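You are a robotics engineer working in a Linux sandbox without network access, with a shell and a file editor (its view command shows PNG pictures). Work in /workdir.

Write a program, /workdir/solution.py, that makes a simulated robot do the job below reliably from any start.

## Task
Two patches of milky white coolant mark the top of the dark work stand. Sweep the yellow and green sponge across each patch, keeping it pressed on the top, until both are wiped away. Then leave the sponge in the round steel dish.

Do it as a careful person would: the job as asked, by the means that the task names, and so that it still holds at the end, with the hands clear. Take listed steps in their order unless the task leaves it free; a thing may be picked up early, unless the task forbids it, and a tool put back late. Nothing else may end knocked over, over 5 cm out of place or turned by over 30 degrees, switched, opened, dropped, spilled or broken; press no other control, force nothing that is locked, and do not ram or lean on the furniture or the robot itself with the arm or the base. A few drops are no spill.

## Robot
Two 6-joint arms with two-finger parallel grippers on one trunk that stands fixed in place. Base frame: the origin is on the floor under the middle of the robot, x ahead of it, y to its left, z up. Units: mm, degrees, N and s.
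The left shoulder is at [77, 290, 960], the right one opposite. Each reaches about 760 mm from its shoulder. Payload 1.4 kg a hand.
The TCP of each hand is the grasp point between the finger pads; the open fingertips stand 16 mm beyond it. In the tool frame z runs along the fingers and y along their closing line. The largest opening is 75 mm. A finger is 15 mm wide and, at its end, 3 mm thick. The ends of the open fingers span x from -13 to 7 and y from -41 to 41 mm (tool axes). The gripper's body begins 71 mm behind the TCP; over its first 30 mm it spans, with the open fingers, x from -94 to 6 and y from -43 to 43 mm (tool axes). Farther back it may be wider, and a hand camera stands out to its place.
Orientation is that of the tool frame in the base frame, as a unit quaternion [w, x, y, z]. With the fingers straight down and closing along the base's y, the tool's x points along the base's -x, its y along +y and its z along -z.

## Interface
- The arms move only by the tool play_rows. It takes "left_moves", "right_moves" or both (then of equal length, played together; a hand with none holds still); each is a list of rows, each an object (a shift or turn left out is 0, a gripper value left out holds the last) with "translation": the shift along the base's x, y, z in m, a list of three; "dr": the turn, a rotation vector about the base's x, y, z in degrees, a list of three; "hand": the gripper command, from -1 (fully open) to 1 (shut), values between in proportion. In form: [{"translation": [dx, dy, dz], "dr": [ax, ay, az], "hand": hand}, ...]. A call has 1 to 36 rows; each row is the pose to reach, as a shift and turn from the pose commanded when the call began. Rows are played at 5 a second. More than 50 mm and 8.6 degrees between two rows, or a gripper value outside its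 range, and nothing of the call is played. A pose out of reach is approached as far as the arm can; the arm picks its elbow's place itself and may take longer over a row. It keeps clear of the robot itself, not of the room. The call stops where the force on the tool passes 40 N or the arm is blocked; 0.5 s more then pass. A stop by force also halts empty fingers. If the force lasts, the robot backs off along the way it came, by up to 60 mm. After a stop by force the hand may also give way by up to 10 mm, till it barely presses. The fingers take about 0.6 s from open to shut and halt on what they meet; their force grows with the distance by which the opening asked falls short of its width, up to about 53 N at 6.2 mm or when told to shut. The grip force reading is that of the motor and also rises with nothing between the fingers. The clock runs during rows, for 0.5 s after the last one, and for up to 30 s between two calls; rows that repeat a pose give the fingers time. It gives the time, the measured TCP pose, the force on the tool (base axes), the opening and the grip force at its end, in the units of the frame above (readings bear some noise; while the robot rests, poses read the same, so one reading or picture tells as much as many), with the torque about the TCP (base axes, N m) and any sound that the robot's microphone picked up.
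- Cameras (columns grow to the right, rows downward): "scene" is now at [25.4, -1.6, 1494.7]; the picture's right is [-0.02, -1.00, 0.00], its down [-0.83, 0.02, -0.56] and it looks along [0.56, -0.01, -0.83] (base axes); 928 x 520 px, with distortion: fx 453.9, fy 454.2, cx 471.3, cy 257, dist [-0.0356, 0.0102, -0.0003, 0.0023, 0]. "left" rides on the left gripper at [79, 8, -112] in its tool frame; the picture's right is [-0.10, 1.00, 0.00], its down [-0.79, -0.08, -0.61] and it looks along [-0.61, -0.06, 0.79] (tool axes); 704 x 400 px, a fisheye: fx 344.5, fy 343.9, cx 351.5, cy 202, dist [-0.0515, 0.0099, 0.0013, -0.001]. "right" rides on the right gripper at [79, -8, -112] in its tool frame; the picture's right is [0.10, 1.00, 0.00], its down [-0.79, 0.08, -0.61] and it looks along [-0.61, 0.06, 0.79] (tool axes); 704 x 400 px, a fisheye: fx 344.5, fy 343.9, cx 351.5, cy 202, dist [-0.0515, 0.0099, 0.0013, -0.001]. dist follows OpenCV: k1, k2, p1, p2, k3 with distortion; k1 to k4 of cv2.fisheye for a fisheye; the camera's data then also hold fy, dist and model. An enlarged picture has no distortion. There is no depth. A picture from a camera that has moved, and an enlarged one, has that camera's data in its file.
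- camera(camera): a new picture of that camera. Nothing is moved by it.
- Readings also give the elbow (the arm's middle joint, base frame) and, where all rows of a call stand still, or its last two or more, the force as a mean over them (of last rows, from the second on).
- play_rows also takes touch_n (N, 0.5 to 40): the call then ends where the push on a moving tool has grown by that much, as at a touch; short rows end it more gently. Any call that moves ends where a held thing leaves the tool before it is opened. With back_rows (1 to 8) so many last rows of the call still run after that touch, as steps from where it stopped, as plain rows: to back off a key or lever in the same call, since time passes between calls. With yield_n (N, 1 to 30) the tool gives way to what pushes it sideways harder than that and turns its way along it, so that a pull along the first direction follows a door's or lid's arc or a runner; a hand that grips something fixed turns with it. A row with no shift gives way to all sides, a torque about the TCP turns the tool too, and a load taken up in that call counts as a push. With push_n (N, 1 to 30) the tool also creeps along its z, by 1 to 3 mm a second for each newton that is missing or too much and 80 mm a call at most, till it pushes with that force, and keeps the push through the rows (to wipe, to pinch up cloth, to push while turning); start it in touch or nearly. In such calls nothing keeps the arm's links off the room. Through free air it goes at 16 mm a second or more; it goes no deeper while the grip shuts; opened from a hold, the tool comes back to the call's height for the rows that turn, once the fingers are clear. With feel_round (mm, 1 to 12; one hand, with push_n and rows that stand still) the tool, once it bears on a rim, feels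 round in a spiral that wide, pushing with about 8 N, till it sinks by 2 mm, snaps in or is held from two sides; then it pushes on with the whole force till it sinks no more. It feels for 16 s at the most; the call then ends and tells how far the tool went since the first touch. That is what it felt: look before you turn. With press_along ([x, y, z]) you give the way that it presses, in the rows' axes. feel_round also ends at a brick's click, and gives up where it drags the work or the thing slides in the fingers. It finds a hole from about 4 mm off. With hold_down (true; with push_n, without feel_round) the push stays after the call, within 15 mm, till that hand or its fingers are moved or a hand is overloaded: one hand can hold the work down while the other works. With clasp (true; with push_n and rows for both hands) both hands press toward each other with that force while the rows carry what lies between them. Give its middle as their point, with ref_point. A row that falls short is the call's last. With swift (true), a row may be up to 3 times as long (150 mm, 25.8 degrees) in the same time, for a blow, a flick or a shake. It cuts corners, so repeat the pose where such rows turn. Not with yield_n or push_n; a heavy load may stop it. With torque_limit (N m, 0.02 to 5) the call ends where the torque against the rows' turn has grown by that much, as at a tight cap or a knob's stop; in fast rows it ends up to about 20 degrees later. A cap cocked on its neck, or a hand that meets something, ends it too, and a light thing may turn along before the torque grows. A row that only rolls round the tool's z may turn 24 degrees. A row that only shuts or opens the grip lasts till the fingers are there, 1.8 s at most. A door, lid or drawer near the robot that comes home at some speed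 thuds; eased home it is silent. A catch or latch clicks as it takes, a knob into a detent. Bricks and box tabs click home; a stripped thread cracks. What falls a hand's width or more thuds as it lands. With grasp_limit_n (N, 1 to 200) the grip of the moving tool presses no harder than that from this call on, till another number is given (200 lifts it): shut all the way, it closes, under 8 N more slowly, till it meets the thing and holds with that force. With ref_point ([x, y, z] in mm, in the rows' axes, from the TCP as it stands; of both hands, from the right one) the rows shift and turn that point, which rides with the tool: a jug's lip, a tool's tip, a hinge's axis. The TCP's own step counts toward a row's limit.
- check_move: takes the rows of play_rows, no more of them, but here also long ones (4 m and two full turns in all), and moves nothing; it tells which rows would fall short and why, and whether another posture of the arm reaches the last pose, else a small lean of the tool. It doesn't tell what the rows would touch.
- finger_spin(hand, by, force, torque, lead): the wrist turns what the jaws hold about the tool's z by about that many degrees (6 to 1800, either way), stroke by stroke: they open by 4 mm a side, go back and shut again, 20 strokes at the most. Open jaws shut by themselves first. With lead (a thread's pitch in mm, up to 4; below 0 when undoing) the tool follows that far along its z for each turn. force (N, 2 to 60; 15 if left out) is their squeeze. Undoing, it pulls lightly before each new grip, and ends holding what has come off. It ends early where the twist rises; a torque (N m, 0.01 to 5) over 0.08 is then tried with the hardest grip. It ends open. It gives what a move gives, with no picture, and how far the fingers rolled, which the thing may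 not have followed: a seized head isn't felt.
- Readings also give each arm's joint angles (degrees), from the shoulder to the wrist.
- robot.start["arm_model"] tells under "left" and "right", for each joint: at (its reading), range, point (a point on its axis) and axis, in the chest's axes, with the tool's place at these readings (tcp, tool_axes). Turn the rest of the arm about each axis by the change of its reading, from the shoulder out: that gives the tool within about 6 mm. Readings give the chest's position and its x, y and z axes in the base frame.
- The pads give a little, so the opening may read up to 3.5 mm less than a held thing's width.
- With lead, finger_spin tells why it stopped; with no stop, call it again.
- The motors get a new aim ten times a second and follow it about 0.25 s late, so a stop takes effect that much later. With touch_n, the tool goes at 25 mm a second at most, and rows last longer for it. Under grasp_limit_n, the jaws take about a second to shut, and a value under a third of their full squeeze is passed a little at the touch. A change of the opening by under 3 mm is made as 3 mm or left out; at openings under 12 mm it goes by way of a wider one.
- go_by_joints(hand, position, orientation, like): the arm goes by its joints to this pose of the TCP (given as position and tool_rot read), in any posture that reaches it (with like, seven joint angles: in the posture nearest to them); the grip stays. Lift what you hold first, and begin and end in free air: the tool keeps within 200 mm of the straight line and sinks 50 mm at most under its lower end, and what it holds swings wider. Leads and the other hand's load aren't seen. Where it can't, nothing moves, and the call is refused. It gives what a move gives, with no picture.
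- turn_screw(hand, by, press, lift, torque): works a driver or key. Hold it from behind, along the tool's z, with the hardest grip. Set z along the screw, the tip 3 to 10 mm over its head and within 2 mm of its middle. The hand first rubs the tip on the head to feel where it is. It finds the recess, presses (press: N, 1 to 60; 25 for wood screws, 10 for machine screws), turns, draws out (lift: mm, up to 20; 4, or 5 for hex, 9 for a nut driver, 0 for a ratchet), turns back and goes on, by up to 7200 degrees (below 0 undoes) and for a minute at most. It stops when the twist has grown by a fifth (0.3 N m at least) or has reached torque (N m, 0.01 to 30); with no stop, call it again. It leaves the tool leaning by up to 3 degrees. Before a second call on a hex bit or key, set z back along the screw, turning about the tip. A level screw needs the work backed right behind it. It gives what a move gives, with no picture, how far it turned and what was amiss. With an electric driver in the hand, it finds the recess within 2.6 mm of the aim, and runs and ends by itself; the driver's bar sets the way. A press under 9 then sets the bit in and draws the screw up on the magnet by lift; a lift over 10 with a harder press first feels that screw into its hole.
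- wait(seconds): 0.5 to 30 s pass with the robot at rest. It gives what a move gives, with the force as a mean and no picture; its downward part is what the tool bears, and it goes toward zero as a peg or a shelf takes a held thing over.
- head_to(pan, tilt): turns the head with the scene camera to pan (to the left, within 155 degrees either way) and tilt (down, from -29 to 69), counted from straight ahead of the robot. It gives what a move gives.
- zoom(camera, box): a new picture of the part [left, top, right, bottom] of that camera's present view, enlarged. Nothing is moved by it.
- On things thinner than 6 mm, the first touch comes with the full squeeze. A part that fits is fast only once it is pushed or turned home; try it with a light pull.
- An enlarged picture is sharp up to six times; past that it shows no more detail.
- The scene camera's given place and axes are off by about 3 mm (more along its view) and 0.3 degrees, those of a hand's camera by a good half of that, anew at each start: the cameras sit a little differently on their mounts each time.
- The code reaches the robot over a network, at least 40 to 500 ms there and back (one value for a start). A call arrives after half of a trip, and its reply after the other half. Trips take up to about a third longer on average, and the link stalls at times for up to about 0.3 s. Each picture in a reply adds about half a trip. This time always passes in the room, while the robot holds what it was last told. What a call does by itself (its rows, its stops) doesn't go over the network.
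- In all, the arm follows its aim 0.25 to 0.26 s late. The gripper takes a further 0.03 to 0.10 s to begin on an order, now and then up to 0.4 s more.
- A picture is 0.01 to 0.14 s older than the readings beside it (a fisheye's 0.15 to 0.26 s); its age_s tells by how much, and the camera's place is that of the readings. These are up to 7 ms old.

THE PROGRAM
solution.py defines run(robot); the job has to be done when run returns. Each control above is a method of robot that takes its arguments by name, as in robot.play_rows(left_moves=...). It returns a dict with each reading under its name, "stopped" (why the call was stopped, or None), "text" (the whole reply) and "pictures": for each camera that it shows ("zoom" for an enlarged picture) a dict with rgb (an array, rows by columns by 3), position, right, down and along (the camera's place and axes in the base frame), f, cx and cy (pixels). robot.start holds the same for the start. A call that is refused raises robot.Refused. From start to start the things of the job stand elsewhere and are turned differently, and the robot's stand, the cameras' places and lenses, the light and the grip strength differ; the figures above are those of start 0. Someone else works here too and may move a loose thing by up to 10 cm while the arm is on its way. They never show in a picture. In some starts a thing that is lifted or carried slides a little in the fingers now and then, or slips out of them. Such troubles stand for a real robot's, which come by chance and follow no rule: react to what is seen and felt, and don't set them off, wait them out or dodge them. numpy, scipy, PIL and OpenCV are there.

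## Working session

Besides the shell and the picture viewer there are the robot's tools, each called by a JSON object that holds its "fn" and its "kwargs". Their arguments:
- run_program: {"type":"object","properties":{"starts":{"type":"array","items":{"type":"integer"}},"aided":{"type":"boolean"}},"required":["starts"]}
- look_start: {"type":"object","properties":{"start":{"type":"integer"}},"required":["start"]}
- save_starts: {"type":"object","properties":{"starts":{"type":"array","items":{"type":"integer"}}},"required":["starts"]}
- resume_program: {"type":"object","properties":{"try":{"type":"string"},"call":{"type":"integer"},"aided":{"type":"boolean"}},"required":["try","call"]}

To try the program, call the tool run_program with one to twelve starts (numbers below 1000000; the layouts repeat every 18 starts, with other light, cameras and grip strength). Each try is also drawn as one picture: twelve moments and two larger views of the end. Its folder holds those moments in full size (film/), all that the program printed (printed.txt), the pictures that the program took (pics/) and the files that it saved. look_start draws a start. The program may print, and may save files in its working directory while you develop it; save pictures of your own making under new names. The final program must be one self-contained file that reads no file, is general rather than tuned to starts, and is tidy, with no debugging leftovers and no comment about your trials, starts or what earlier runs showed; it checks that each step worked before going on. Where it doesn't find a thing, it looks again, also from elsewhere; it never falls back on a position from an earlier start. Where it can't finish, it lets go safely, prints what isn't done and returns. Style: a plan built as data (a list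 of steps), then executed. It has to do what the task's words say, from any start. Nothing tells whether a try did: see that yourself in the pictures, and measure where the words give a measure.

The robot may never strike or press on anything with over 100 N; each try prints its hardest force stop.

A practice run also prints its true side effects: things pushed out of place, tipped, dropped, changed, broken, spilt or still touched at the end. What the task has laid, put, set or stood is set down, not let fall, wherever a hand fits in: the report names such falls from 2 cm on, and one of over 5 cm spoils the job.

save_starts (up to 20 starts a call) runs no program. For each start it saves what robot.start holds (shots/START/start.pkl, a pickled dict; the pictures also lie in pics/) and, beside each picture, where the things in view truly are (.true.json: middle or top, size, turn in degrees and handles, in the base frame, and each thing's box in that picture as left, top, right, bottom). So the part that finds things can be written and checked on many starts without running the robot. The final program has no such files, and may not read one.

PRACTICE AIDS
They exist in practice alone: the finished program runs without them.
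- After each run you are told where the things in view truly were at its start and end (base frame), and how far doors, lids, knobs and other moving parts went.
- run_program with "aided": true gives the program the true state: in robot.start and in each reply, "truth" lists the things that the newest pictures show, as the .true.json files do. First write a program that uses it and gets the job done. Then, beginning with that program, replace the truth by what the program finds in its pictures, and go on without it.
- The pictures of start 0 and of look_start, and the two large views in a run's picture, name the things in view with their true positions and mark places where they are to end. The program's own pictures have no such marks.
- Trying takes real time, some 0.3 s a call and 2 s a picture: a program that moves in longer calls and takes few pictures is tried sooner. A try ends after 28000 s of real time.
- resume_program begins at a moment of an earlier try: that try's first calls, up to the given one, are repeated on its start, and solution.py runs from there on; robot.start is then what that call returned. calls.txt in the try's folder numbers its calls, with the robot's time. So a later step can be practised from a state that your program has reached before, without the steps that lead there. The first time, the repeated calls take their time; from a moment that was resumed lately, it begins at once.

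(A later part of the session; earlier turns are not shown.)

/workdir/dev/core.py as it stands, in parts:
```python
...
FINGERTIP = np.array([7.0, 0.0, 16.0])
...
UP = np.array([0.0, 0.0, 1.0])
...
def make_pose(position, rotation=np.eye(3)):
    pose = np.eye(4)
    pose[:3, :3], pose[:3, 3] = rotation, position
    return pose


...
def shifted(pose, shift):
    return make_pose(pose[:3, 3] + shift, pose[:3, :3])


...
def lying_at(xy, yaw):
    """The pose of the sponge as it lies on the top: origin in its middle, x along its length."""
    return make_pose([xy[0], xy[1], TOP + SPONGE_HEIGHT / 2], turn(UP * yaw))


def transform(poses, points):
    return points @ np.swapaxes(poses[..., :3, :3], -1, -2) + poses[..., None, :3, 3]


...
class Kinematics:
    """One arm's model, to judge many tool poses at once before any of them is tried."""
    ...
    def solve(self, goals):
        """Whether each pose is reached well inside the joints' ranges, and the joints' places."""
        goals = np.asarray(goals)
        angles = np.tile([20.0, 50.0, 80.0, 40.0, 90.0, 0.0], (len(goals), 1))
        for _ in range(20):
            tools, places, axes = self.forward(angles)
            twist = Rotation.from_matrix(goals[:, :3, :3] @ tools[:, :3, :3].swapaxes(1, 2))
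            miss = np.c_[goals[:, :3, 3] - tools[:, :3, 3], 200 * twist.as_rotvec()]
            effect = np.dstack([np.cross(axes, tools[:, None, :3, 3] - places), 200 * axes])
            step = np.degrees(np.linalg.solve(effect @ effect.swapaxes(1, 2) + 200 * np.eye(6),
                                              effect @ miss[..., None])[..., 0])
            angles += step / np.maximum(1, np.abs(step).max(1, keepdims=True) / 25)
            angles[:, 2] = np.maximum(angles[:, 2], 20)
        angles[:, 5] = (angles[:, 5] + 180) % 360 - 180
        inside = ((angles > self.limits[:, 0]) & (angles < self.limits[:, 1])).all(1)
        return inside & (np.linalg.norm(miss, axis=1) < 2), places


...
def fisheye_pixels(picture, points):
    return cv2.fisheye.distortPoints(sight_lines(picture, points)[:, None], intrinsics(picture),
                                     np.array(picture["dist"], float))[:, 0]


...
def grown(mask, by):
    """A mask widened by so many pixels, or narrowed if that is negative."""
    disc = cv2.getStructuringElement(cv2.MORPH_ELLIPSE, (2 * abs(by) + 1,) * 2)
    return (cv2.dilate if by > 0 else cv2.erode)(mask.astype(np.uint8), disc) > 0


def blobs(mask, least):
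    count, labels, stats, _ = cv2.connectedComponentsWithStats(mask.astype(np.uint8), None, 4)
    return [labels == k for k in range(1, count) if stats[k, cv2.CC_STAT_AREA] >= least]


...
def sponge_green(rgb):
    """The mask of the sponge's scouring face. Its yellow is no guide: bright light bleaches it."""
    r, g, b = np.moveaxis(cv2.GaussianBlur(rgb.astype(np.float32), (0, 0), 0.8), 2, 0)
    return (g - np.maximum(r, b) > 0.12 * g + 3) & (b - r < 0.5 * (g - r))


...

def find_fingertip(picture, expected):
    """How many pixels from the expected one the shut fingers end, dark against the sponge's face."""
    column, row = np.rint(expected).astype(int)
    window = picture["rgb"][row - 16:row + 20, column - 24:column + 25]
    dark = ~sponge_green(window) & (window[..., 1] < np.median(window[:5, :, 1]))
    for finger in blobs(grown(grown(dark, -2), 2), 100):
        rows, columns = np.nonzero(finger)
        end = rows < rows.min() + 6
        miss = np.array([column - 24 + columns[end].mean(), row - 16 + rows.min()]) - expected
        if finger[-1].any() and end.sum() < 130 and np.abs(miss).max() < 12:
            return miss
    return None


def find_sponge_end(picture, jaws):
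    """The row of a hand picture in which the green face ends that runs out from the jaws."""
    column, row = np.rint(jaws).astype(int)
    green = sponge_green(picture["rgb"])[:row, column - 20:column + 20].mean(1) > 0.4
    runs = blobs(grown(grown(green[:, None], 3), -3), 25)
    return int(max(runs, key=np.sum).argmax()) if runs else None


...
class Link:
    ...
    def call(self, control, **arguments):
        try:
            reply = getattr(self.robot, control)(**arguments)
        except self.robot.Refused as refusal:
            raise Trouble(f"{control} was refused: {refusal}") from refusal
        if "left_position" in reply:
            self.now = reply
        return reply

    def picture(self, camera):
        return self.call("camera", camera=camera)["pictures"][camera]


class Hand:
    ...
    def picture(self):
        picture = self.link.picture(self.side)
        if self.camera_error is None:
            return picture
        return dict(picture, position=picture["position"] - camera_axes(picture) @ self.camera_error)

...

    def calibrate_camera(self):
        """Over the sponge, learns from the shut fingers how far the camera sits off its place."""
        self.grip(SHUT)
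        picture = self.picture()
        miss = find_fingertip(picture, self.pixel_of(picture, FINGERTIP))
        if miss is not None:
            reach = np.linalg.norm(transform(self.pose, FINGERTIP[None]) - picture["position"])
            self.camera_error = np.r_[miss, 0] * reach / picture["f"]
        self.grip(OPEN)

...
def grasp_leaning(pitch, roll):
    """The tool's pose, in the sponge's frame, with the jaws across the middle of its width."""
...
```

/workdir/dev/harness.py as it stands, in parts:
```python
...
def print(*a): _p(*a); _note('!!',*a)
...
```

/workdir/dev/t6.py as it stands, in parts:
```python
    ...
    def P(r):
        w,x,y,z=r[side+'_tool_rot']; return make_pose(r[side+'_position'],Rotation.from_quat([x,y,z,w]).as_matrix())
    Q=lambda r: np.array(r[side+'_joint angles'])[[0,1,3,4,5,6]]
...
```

```bash
cd /workdir && cat dev/harness.py; cat dev/tr.sh; cat dev/pics.py; cat dev/t3.py; cat dev/t7.py; ls runs; ls runs/011*
```

```text
# ---- development harness
import pickle as _pk, traceback as _tb, sys as _sys
_run = run
_T = []
def _note(*a): _T.append(' '.join(str(x) for x in a))
class _Spy:
    def __init__(s, robot): s._r=robot; s.start=robot.start; s.Refused=robot.Refused; s.log=[]
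    def __getattr__(s, name):
        def f(**kw):
            r=getattr(s._r,name)(**kw)
            who=[]; fr=_sys._getframe(2)
            while fr and fr.f_code.co_name!='attempt': who.append(fr.f_code.co_name); fr=fr.f_back
            who='<'.join(w for w in who if w not in('play','call','f','g','move','picture','fetch','<genexpr>','sponge_end','wipe_patches','put_sponge_in_dish','outline_in_jaws'))
            s.log.append((name,dict(kw,who=who),r))
            line=f"{len(s.log)} {who}"
            if name=='play_rows':
                h='left' if 'left_moves' in kw else 'right'
                line+=f" t{r['clock']} {h[0]} n{len(kw[h+'_moves'])} {r[h+'_position']} F{r[h+'_contact_force']} g{r[h+'_finger_gap']}/{r[h+'_grip_force']} q{[int(x) for x in r[h+'_joint angles']]} {r['stopped'] or ''}"
                if 'sound' in r['text'] or 'heard' in r['text']: line+=' SOUND '+' '.join(l for l in r['text'].split('\n') if 'sound' in l or 'heard' in l)
            else:
                for t in r.get('truth') or []:
                    if t['name'] in('sponge','steel parts dish'): line+=f" {t['name'][:6]}{t['centre']}"
            _note(line)
            return r
        return f
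def _wrap(name,show):
    o=globals()[name]
    def g(*a,**k):
        r=o(*a,**k); _note('   ',name,show(r)); return r
    globals()[name]=g
_wrap('fit_sponge',lambda r: None if r is None else (r[:3,3].round(1).tolist(),round(float(heading(r)),1),np.degrees(r[:2,2]).round(1).tolist()))
_wrap('find_dish',lambda r:r); _wrap('find_sponge',lambda r:None if r is None else (r[:2,3].round(1).tolist(),round(float(heading(r))))); _wrap('remains',len); _wrap('find_fingertip',lambda r:r); _wrap('find_sponge_end',lambda r:r)
_p=print
def print(*a): _p(*a); _note('!!',*a)
def run(robot):
    spy=_Spy(robot)
    try: _run(spy)
    except Exception: print(_tb.format_exc()[-900:])
    finally:
        _pk.dump(spy.log,open('log.pkl','wb')); open('trace.txt','w').write('\n'.join(_T)+'\n')
#!/bin/bash
# tr.sh run from to  (call numbers)
sed -e 's/ steel \[[^]]*\]//; s/\.0\([],]\)/\1/g; s/<line_up<pick_up//; s/<touch_down//; s/, /,/g' runs/$1/trace.txt | awk -v a=$2 -v b=$3 '/^[0-9]/{n=$1} n>=a && n<=b' | cut -c1-${4:-125}
import sys,pickle,cv2,numpy as np
# usage: pics.py cols width run:call,call ...
cols,w=int(sys.argv[1]),int(sys.argv[2]); ims=[]
for a in sys.argv[3:]:
    d,cs=a.split(':'); log=pickle.load(open(f'runs/{d}/log.pkl','rb'))
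    for c in cs.split(','):
        n,k,r=log[int(c)-1]; im=list(r['pictures'].values())[0]['rgb'][...,::-1].copy()
        im=cv2.resize(im,(w,int(w*im.shape[0]/im.shape[1])),interpolation=cv2.INTER_AREA)
        cv2.putText(im,f"{d}:{c} {k['who'][:30]}",(4,14),0,0.45,(0,0,255),1); ims.append(im)
h=max(i.shape[0] for i in ims); ims=[np.vstack([i,np.zeros((h-i.shape[0],w,3),np.uint8)]) for i in ims]
while len(ims)%cols: ims.append(np.zeros_like(ims[0]))
cv2.imwrite('view/a.jpg',np.vstack([np.hstack(ims[i:i+cols]) for i in range(0,len(ims),cols)]))
import sys; sys.path.insert(0,'dev')
from core import *
import pickle
ims=[]
for a in sys.argv[1:]:
    d,_,cs=a.partition(':'); log=pickle.load(open(f'runs/{d}/log.pkl','rb'))
    calls=[int(c) for c in cs.split(',')] if cs else [next(i+1 for i,l in enumerate(log) if l[0]=='zoom')]
    for c in calls:
        p=log[c-1][2]['pictures']['zoom']; dish,sp=find_dish(p),find_sponge(p)
        S=Stand(p,dish,sp); v=plan_view(p,0).astype(np.uint8)[...,::-1].copy()
        m=S.clutter>0; v[m]=(v[m]*0.5+np.c_[S.clutter[m]*0,S.clutter[m]*1.4,S.clutter[m]*0+127]).astype(np.uint8)
        for mk,col in [(S.inset>0,(255,0,0))]+[(q,(0,255,0)) for q in S.patches]:
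            cv2.drawContours(v,cv2.findContours(mk.astype(np.uint8),0,1)[0],-1,col,2)
        v=np.ascontiguousarray(v[::-1,::-1]); cv2.putText(v,f'{d}:{c}',(5,25),0,0.8,(0,0,255),2)
        ims.append(cv2.resize(v,None,fx=0.5,fy=0.5,interpolation=cv2.INTER_AREA))
cols=min(4,len(ims))
while len(ims)%cols: ims.append(np.zeros_like(ims[0]))
cv2.imwrite('view/a.jpg',np.vstack([np.hstack(ims[i:i+cols]) for i in range(0,len(ims),cols)]))
import sys; sys.path.insert(0,'dev')
from core import *
import pickle,json,glob
np.set_printoptions(precision=0,suppress=True,linewidth=170)
st=pickle.load(open('shots/0/start.pkl','rb'))
print(st['arm_model']['right']['range'])
for s in range(18):
    st=pickle.load(open(f'shots/{s}/start.pkl','rb'))
    T=json.load(open(glob.glob(f'shots/{s}/pics/*scene*.true.json')[0]))
    if s==0: print(str(T)[:600])
    T=T if isinstance(T,list) else T['things']
    sp=find_sponge(st['pictures']['scene'])
    t=[x for x in T if x['name']=='sponge']
    d=[x for x in T if 'dish' in x['name']]
    line=f"{s} sp{t[0]['centre'][:2] if t else None} dish{d[0]['centre'][:2] if d else None} "
    if sp is None: print(line,'none'); continue
    line+=f"yaw {heading(sp):.0f} "
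    for side in('right','left'):
      for el in (26,15):
        K=Kinematics(st,side); K.limits[2,0]=el
        opts=[]
        for p,r,al in product(range(-15,46,5),range(-25,26,5),(0,-15,15)):
            c,g=grasps([p],[r])[0]
            for f in (0,180):
                opts.append((c+abs(al),p,r,al,sp@make_pose([0,0,0],turn(UP*f))@shifted(g,np.array([al,0,0]))))
        opts.sort(key=lambda o:o[0])
        ok=K.solve([o[4] for o in opts])[0]&K.solve([backed_off(o[4],HOVER) for o in opts])[0]
        line+=f" | {side[0]}{el} {opts[ok.argmax()][1:4] if ok.any() else None}"
    print(line)
002_start17
003_start17
004_start17
005_start17
006_start0
006_start1
006_start2
006_start3
006_start4
006_start5
006_start6
006_start7
007_start17
007_start4
008_start17
008_start4
009_start17
010_start10
010_start9
011_start17
011_start9
012_start17
013_start17
014_start17
015_start17
runs/011_start17:
calls.txt
film
film.png
log.pkl
pics
printed.txt
solution.py
trace.txt

runs/011_start9:
calls.txt
film
film.png
log.pkl
pics
printed.txt
solution.py
trace.txt
```

```bash
cd /workdir && cat > dev/t9.py <<'EOF'
import sys; sys.path.insert(0,'dev')
from core import *
import pickle
ims=[]
for a in sys.argv[1:]:
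    d,_,cs=a.partition(':'); log=pickle.load(open(f'runs/{d}/log.pkl','rb'))
    calls=[int(c) for c in cs.split(',')] if cs else [i+1 for i,l in enumerate(log) if l[0]=='camera' and 'calibrate' in l[1]['who']]
    for c in calls:
        side=log[c-1][1]['camera']; p=log[c-1][2]['pictures'][side]
        now=next(l[2] for l in log[c-1::-1] if 'left_position' in l[2])
        w,x,y,z=now[side+'_tool_rot']; pose=make_pose(now[side+'_position'],Rotation.from_quat([x,y,z,w]).as_matrix())
        e=fisheye_pixels(p,transform(pose,FINGERTIP[None]))[0]
        m=find_fingertip(p,e); print(d,c,side,e.round(1),m,now[side+'_finger_gap'])
        c0,r0=np.rint(e).astype(int); k=4
        im=cv2.resize(p['rgb'][r0-40:r0+40,c0-45:c0+45,::-1],None,fx=k,fy=k,interpolation=cv2.INTER_CUBIC)
        f=lambda q:(int((q[0]-c0+45+.5)*k),int((q[1]-r0+40+.5)*k))
        cv2.drawMarker(im,f(e),(0,0,255),0,12)
        if m is not None: cv2.drawMarker(im,f(e+m),(255,255,0),0,12)
        cv2.putText(im,f'{d}:{c}{side[0]}',(4,14),0,0.45,(0,0,255),1); ims.append(im)
cols=min(4,len(ims))
while len(ims)%cols: ims.append(np.zeros_like(ims[0]))
cv2.imwrite('view/a.jpg',np.vstack([np.hstack(ims[i:i+cols]) for i in range(0,len(ims),cols)]))
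EOF
python dev/t9.py 011_start17 011_start9
```

```text
011_start17 12 right [354.  152.3] None 4.0
011_start17 106 left [348.7 151.4] [7.59036621 5.55645749] 3.2
011_start9 38 right [352.7 151.4] [-9.89230944  3.62830372] 3.0
011_start9 223 left [350.8 150.8] [6.77618923 3.21998904] 3.6
```

View /workdir/view/a.jpg

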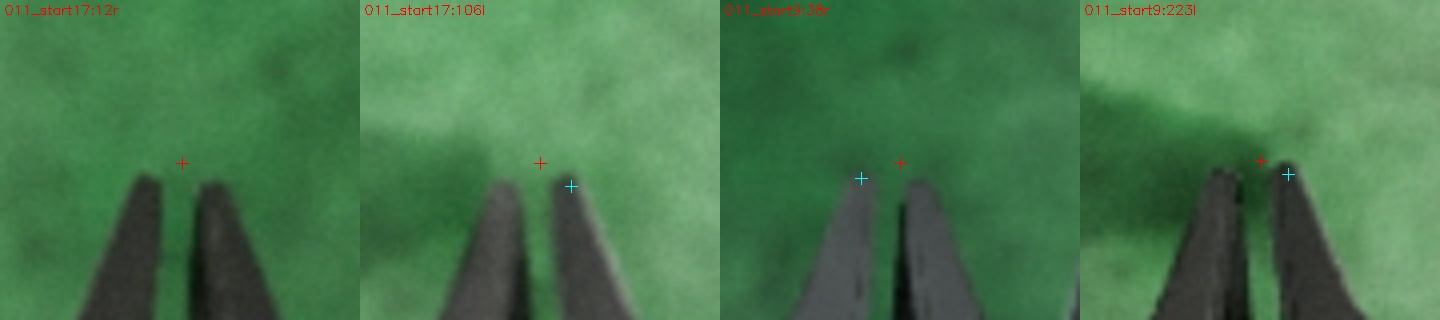

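```bash
cd /workdir && cp dev/core.py dev/core_v2.py && python - <<'EOF'
import re
s=open('dev/core.py').read()
a=s.index('def find_fingertip'); b=s.index('def find_sponge_end')
s=s[:a]+'''def find_fingertip(picture, expected):
    """How many pixels from the expected one the nearly shut jaws end, against the green face."""
    left, top = np.rint(expected).astype(int) - [36, 16]
    grey = ~sponge_green(picture["rgb"][top:top + 44, left:left + 73])
    tips = []
    for finger in blobs(grown(grown(grey, -2), 2), 100):
        rows, columns = np.nonzero(finger)
        if finger[-1].any() and not finger[0].any():
            tips.append((left + columns[rows < rows.min() + 8].mean(), top + rows.min()))
    if len(tips) != 2 or np.abs(np.subtract(*tips) * [0.25, 1]).max() > 6:
        return None
    return np.mean(tips, 0) - expected


'''+s[b:]
s=s.replace('''        return inside & (np.linalg.norm(miss, axis=1) < 2), places
''','''        return inside & (np.linalg.norm(miss, axis=1) < 2), places, angles
''')
open('dev/core.py','w').write(s)
EOF
python dev/t9.py 011_start17 011_start9
cat > dev/t10.py <<'EOF'
import sys; sys.path.insert(0,'dev')
from core import *
import pickle
st=pickle.load(open('shots/0/start.pkl','rb'))
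K=Kinematics(st,'right'); print(K.limits.tolist(), K.base)
for up in (0,30,65):
  for p in (0,10,15,20,25,30,35,45,55):
    r=np.arange(150,750,5.)
    g=grasp_leaning(p,0)
    P=np.array([shifted(lying_at(K.base+[x,0],0),UP*up)@g for x in r])
    ok,_,q=K.solve(P)
    print(up,p,'min',r[ok].min(),[ (e,int(r[ok&(q[:,2]>e)].max())) for e in (24,35,40,45,50,55,60,70)])
EOF
python dev/t10.py
```

```text
011_start17 12 right [354.  152.3] [-0.3920131   7.69976384] 4.0
011_start17 106 left [348.7 151.4] [-0.97135451  6.05645749] 3.2
011_start9 38 right [352.7 151.4] [-2.35739358  4.62830372] 3.0
011_start9 223 left [350.8 150.8] [-1.65578356  3.71998904] 3.6
[[-141.0, 166.0], [-81.0, 111.0], [24.0, 168.0], [-81.0, 81.0], [9.0, 171.0], [-111.0, 111.0]] [  59.94  -300.012]
0 0 min 150.0 [(24, 485), (35, 475), (40, 475), (45, 465), (50, 460), (55, 455), (60, 445), (70, 425)]
0 10 min 150.0 [(24, 525), (35, 520), (40, 515), (45, 510), (50, 505), (55, 495), (60, 490), (70, 470)]
0 15 min 150.0 [(24, 550), (35, 540), (40, 535), (45, 530), (50, 525), (55, 520), (60, 510), (70, 490)]
0 20 min 175.0 [(24, 570), (35, 565), (40, 560), (45, 555), (50, 545), (55, 540), (60, 530), (70, 510)]
0 25 min 195.0 [(24, 590), (35, 585), (40, 580), (45, 575), (50, 570), (55, 560), (60, 555), (70, 535)]
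0 30 min 220.0 [(24, 615), (35, 605), (40, 600), (45, 595), (50, 590), (55, 580), (60, 575), (70, 555)]
0 35 min 240.0 [(24, 635), (35, 625), (40, 620), (45, 615), (50, 610), (55, 605), (60, 595), (70, 575)]
0 45 min 280.0 [(24, 670), (35, 665), (40, 660), (45, 655), (50, 650), (55, 640), (60, 630), (70, 615)]
0 55 min 305.0 [(24, 705), (35, 695), (40, 690), (45, 685), (50, 680), (55, 675), (60, 665), (70, 645)]
30 0 min 150.0 [(24, 480), (35, 475), (40, 470), (45, 465), (50, 460), (55, 450), (60, 440), (70, 420)]
30 10 min 150.0 [(24, 525), (35, 515), (40, 515), (45, 505), (50, 500), (55, 495), (60, 485), (70, 465)]
30 15 min 150.0 [(24, 545), (35, 540), (40, 535), (45, 530), (50, 520), (55, 515), (60, 505), (70, 485)]
30 20 min 160.0 [(24, 570), (35, 560), (40, 555), (45, 550), (50, 545), (55, 535), (60, 530), (70, 510)]
30 25 min 185.0 [(24, 590), (35, 585), (40, 580), (45, 575), (50, 565), (55, 560), (60, 550), (70, 530)]
30 30 min 210.0 [(24, 610), (35, 605), (40, 600), (45, 595), (50, 590), (55, 580), (60, 570), (70, 550)]
30 35 min 235.0 [(24, 630), (35, 625), (40, 620), (45, 615), (50, 610), (55, 600), (60, 595), (70, 575)]
30 45 min 275.0 [(24, 670), (35, 665), (40, 660), (45, 655), (50, 650), (55, 640), (60, 630), (70, 610)]
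30 55 min 310.0 [(24, 705), (35, 700), (40, 695), (45, 690), (50, 680), (55, 675), (60, 665), (70, 645)]
65 0 min 150.0 [(24, 475), (35, 470), (40, 465), (45, 460), (50, 450), (55, 445), (60, 435), (70, 415)]
65 10 min 150.0 [(24, 520), (35, 510), (40, 505), (45, 500), (50, 495), (55, 485), (60, 480), (70, 460)]
65 15 min 150.0 [(24, 540), (35, 535), (40, 530), (45, 525), (50, 515), (55, 510), (60, 500), (70, 480)]
65 20 min 150.0 [(24, 565), (35, 555), (40, 550), (45, 545), (50, 540), (55, 530), (60, 525), (70, 505)]
65 25 min 155.0 [(24, 585), (35, 580), (40, 575), (45, 570), (50, 560), (55, 555), (60, 545), (70, 525)]
65 30 min 185.0 [(24, 605), (35, 600), (40, 595), (45, 590), (50, 585), (55, 575), (60, 565), (70, 545)]
65 35 min 210.0 [(24, 630), (35, 620), (40, 615), (45, 610), (50, 605), (55, 595), (60, 590), (70, 570)]
65 45 min 265.0 [(24, 670), (35, 660), (40, 655), (45, 650), (50, 645), (55, 640), (60, 630), (70, 610)]
65 55 min 310.0 [(24, 705), (35, 700), (40, 695), (45, 690), (50, 680), (55, 675), (60, 665), (70, 645)]
```

```bash
cd /workdir && grep -n '!!' runs/011_start9/trace.txt | cut -c1-150; dev/tr.sh 011_start9 205 250 135 | awk 'NR<=70'
```

```text
90:!! Trying to wipe both patches away: the right hand does not get down to the sponge.
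137:!! Trying to wipe both patches away: the right hand does not get down to the sponge.
294:!! Trying to leave the sponge in the dish: the sponge does not lie as it was seen.
312:!! Trying to leave the sponge in the dish: the sponge does not lie as it was seen.
348:!! Trying to leave the sponge in the dish: the dish cannot be reached with this grasp.
397:!! Trying to leave the sponge in the dish: the dish cannot be reached with this grasp.
446:!! Trying to leave the sponge in the dish: the dish cannot be reached with this grasp.
493:!! Trying to leave the sponge in the dish: the dish cannot be reached with this grasp.
543:!! Trying to leave the sponge in the dish: the dish cannot be reached with this grasp.
591:!! Trying to leave the sponge in the dish: the sponge does not lie as it was seen.
595:!! Not done: leave the sponge in the dish.
205 settle<set_down<hand_over t265.4 r n1 [454.8,-9.2,761.4] F[9.5,6.7,-1.4] g31.8/10.4 q[33,62,0,59,50,89,33] 
206 lower<set_down<hand_over t266.6 r n3 [455,-10,760.4] F[2.4,2,-1.1] g31.8/10.6 q[33,62,0,59,50,89,33] 
207 lower<set_down<hand_over t267.9 r n3 [455.3,-9.3,759.2] F[3.7,2.5,-1] g31.8/10.8 q[33,62,0,59,49,89,33] 
208 lower<set_down<hand_over t269.2 r n3 [456.1,-9.1,758.1] F[1.2,1.4,1] g31.8/11.0 q[33,62,0,60,49,89,33] 
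209 lower<set_down<hand_over t270.4 r n3 [457.1,-8.1,757.7] F[1.7,0.7,0.4] g31.8/10.8 q[33,62,0,60,49,89,33] 
210 lower<set_down<hand_over t271.7 r n3 [458,-7.9,757] F[-0.2,0.6,-0.2] g31.8/11.2 q[33,62,0,60,48,89,33] 
211 lower<set_down<hand_over t273.0 r n3 [458.8,-6.8,755.8] F[0.7,-0.2,1.7] g31.8/10.8 q[33,62,0,60,48,89,33] 
212 grip<set_down<hand_over t275.0 r n5 [457.6,-7.6,751.3] F[2.7,0.9,0.6] g74.8/0.1 q[33,62,0,60,47,89,33] 
213 set_down<hand_over t276.9 r n6 [446,-15.8,808.9] F[2.7,1.2,-1.4] g74.8/0.2 q[33,55,0,61,55,89,33] 
214 rise<park<survey t277.9 r n2 [444.4,-17.5,852.7] F[0.3,-0.8,-1.5] g74.8/0.1 q[33,53,0,55,64,89,33] 
215 park<survey t280.8 r n11 [244.4,-283.1,1000] F[3.1,1.8,3.5] g74.8/0.1 q[4,-14,0,111,77,90,4] 
216 look<survey sponge[459,-16,736]
    find_dish [534. 136.]
    find_sponge ([456.5,-12.5],0)
217 approach<pick_up t284.1 l n11 [422.5,11.7,877.7] F[-8.7,7.8,-1.6] g75.0/0.1 q[36,51,0,52,71,92,36] 
218 approach<pick_up t285.6 l n4 [453.9,-13.6,807.9] F[-6.2,5.2,-1.2] g75.0/0.0 q[36,70,0,31,73,92,36] 
219 sight sponge[459,-16,736]
    fit_sponge ([457.1,-10.7,730.2],2.1,[3.6,-0.7])
220 settle t287.1 l n3 [452.3,-8.5,773.8] F[2.9,-3,-1.4] g75.0/0.1 q[35,82,0,17,80,92,36] 
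221 settle t288.0 l n1 [457.5,-11.2,775.8] F[2.3,-2.2,-0.7] g75.0/0.0 q[35,81,0,17,79,92,37] 
222 grip<calibrate_camera t290.1 l n5 [455.9,-9.7,773.1] F[-1.8,0,-1.2] g3.6/0.0 q[35,81,0,18,78,92,37] 
223 calibrate_camera sponge[459,-16,736]
    find_fingertip [6.77618923 3.21998904]
224 grip<calibrate_camera t292.4 l n5 [461,-13.7,786.4] F[-3.3,2.7,2] g75.0/0.0 q[35,80,0,17,79,92,37] 
225 sight sponge[459,-16,736]
    fit_sponge ([456.4,-11.7,731.8],2.3,[3.3,-0.3])
226 creep t293.5 l n1 [452.5,-7,767.8] F[5.7,-3.6,-2.7] g75.0/0.1 q[35,82,0,18,79,92,37] 
227 sight sponge[459,-16,736]
    fit_sponge ([456.4,-10.5,725.4],2.3,[3.8,-0.7])
228 creep t294.6 l n1 [453.5,-7.9,766.4] F[-1.7,1,-1.3] g75.0/0.1 q[35,82,0,19,78,92,37] 
229 creep t295.5 l n1 [454.3,-7.9,767.3] F[0.6,0.2,-2.3] g75.0/0.1 q[35,82,0,19,78,92,37] 
230 creep t296.4 l n1 [454.4,-7.9,767.5] F[-0.4,0,-1.7] g75.0/0.0 q[35,82,0,19,78,92,37] 
231 creep t297.2 l n1 [454.5,-8,767.6] F[-0.3,0.4,-2.1] g75.0/0.1 q[35,82,0,19,78,92,37] 
232 creep t298.1 l n1 [455.9,-8.3,769.7] F[-3.9,1,1] g75.0/0.2 q[35,81,0,18,78,92,37] 
233 creep t299.1 l n1 [464.3,-15.8,786] F[-3.3,1.8,1.5] g75.0/0.0 q[35,81,0,16,78,92,37] 
234 creep t300.0 l n1 [450.9,-5.8,770.7] F[-1.6,1.1,-2.5] g75.0/0.1 q[35,76,0,28,74,92,37] 
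235 creep t300.9 l n1 [457.5,-10.4,778.4] F[1.4,-1.2,-0.2] g75.0/0.1 q[35,82,0,16,80,92,37] 
236 creep t301.7 l n1 [464.4,-15.8,786] F[-3.6,2.8,3.6] g75.0/0.1 q[35,80,0,17,78,92,37] 
237 creep t302.6 l n1 [455,-8.4,773.3] F[1.7,-1.2,-1.2] g75.0/0.0 q[35,74,0,32,70,92,37] 
238 creep t303.4 l n1 [455.3,-10.5,778.9] F[-4.9,3.5,0.5] g75.0/0.2 q[35,74,0,31,71,92,37] 
239 creep t304.3 l n1 [455.4,-11,778.9] F[-1.8,1.6,0.4] g75.0/0.1 q[35,74,0,31,71,92,37] 
240 creep t305.2 l n1 [455.4,-11.3,773.3] F[0.6,-0.8,0.7] g75.0/0.1 q[35,75,0,30,71,92,37] 
241 creep t306.1 l n1 [456.8,-12.1,771.5] F[1.8,-1.5,2] g75.0/0.1 q[35,75,0,31,70,92,37] 
242 creep t306.9 l n1 [456.3,-11.2,767.1] F[0.4,-0.1,1.1] g75.0/0.1 q[35,75,0,32,69,92,37] 
243 creep t307.8 l n1 [455.1,-9.9,760.5] F[-6.3,4.4,0.6] g75.0/0.0 q[35,75,0,33,69,92,37] 
244 creep t308.6 l n1 [459,-11.7,756.1] F[0.5,1,0.6] g75.0/0.1 q[35,78,0,27,71,92,37] 
245 creep t309.5 l n1 [456.8,-9.8,749.4] F[-1.5,1,0.9] g75.0/0.1 q[35,78,0,30,69,92,37] 
246 sight sponge[459,-15,736]
    fit_sponge ([461.6,-13.5,731.2],0,[2.5,0.1])
247 creep t310.6 l n1 [458.8,-9.8,741.1] F[1.7,-2.6,-3] g75.0/0.0 q[35,86,0,16,76,92,37] 
248 sight sponge[462,-20,736]
    fit_sponge ([453.2,-10.4,721.6],-8.2,[4.6,-1.6])
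!! Trying to leave the sponge in the dish: the sponge does not lie as it was seen.
249 recover t313.0 l n7 [418.2,12.6,795.4] F[2.8,-1.3,-2.5] g75.0/0.1 q[36,58,0,59,61,92,37] 
250 rise<park<recover t314.4 l n4 [382.7,31.2,865.6] F[5.1,-3.6,0] g75.0/0.1 q[37,42,0,72,63,93,37] 
```

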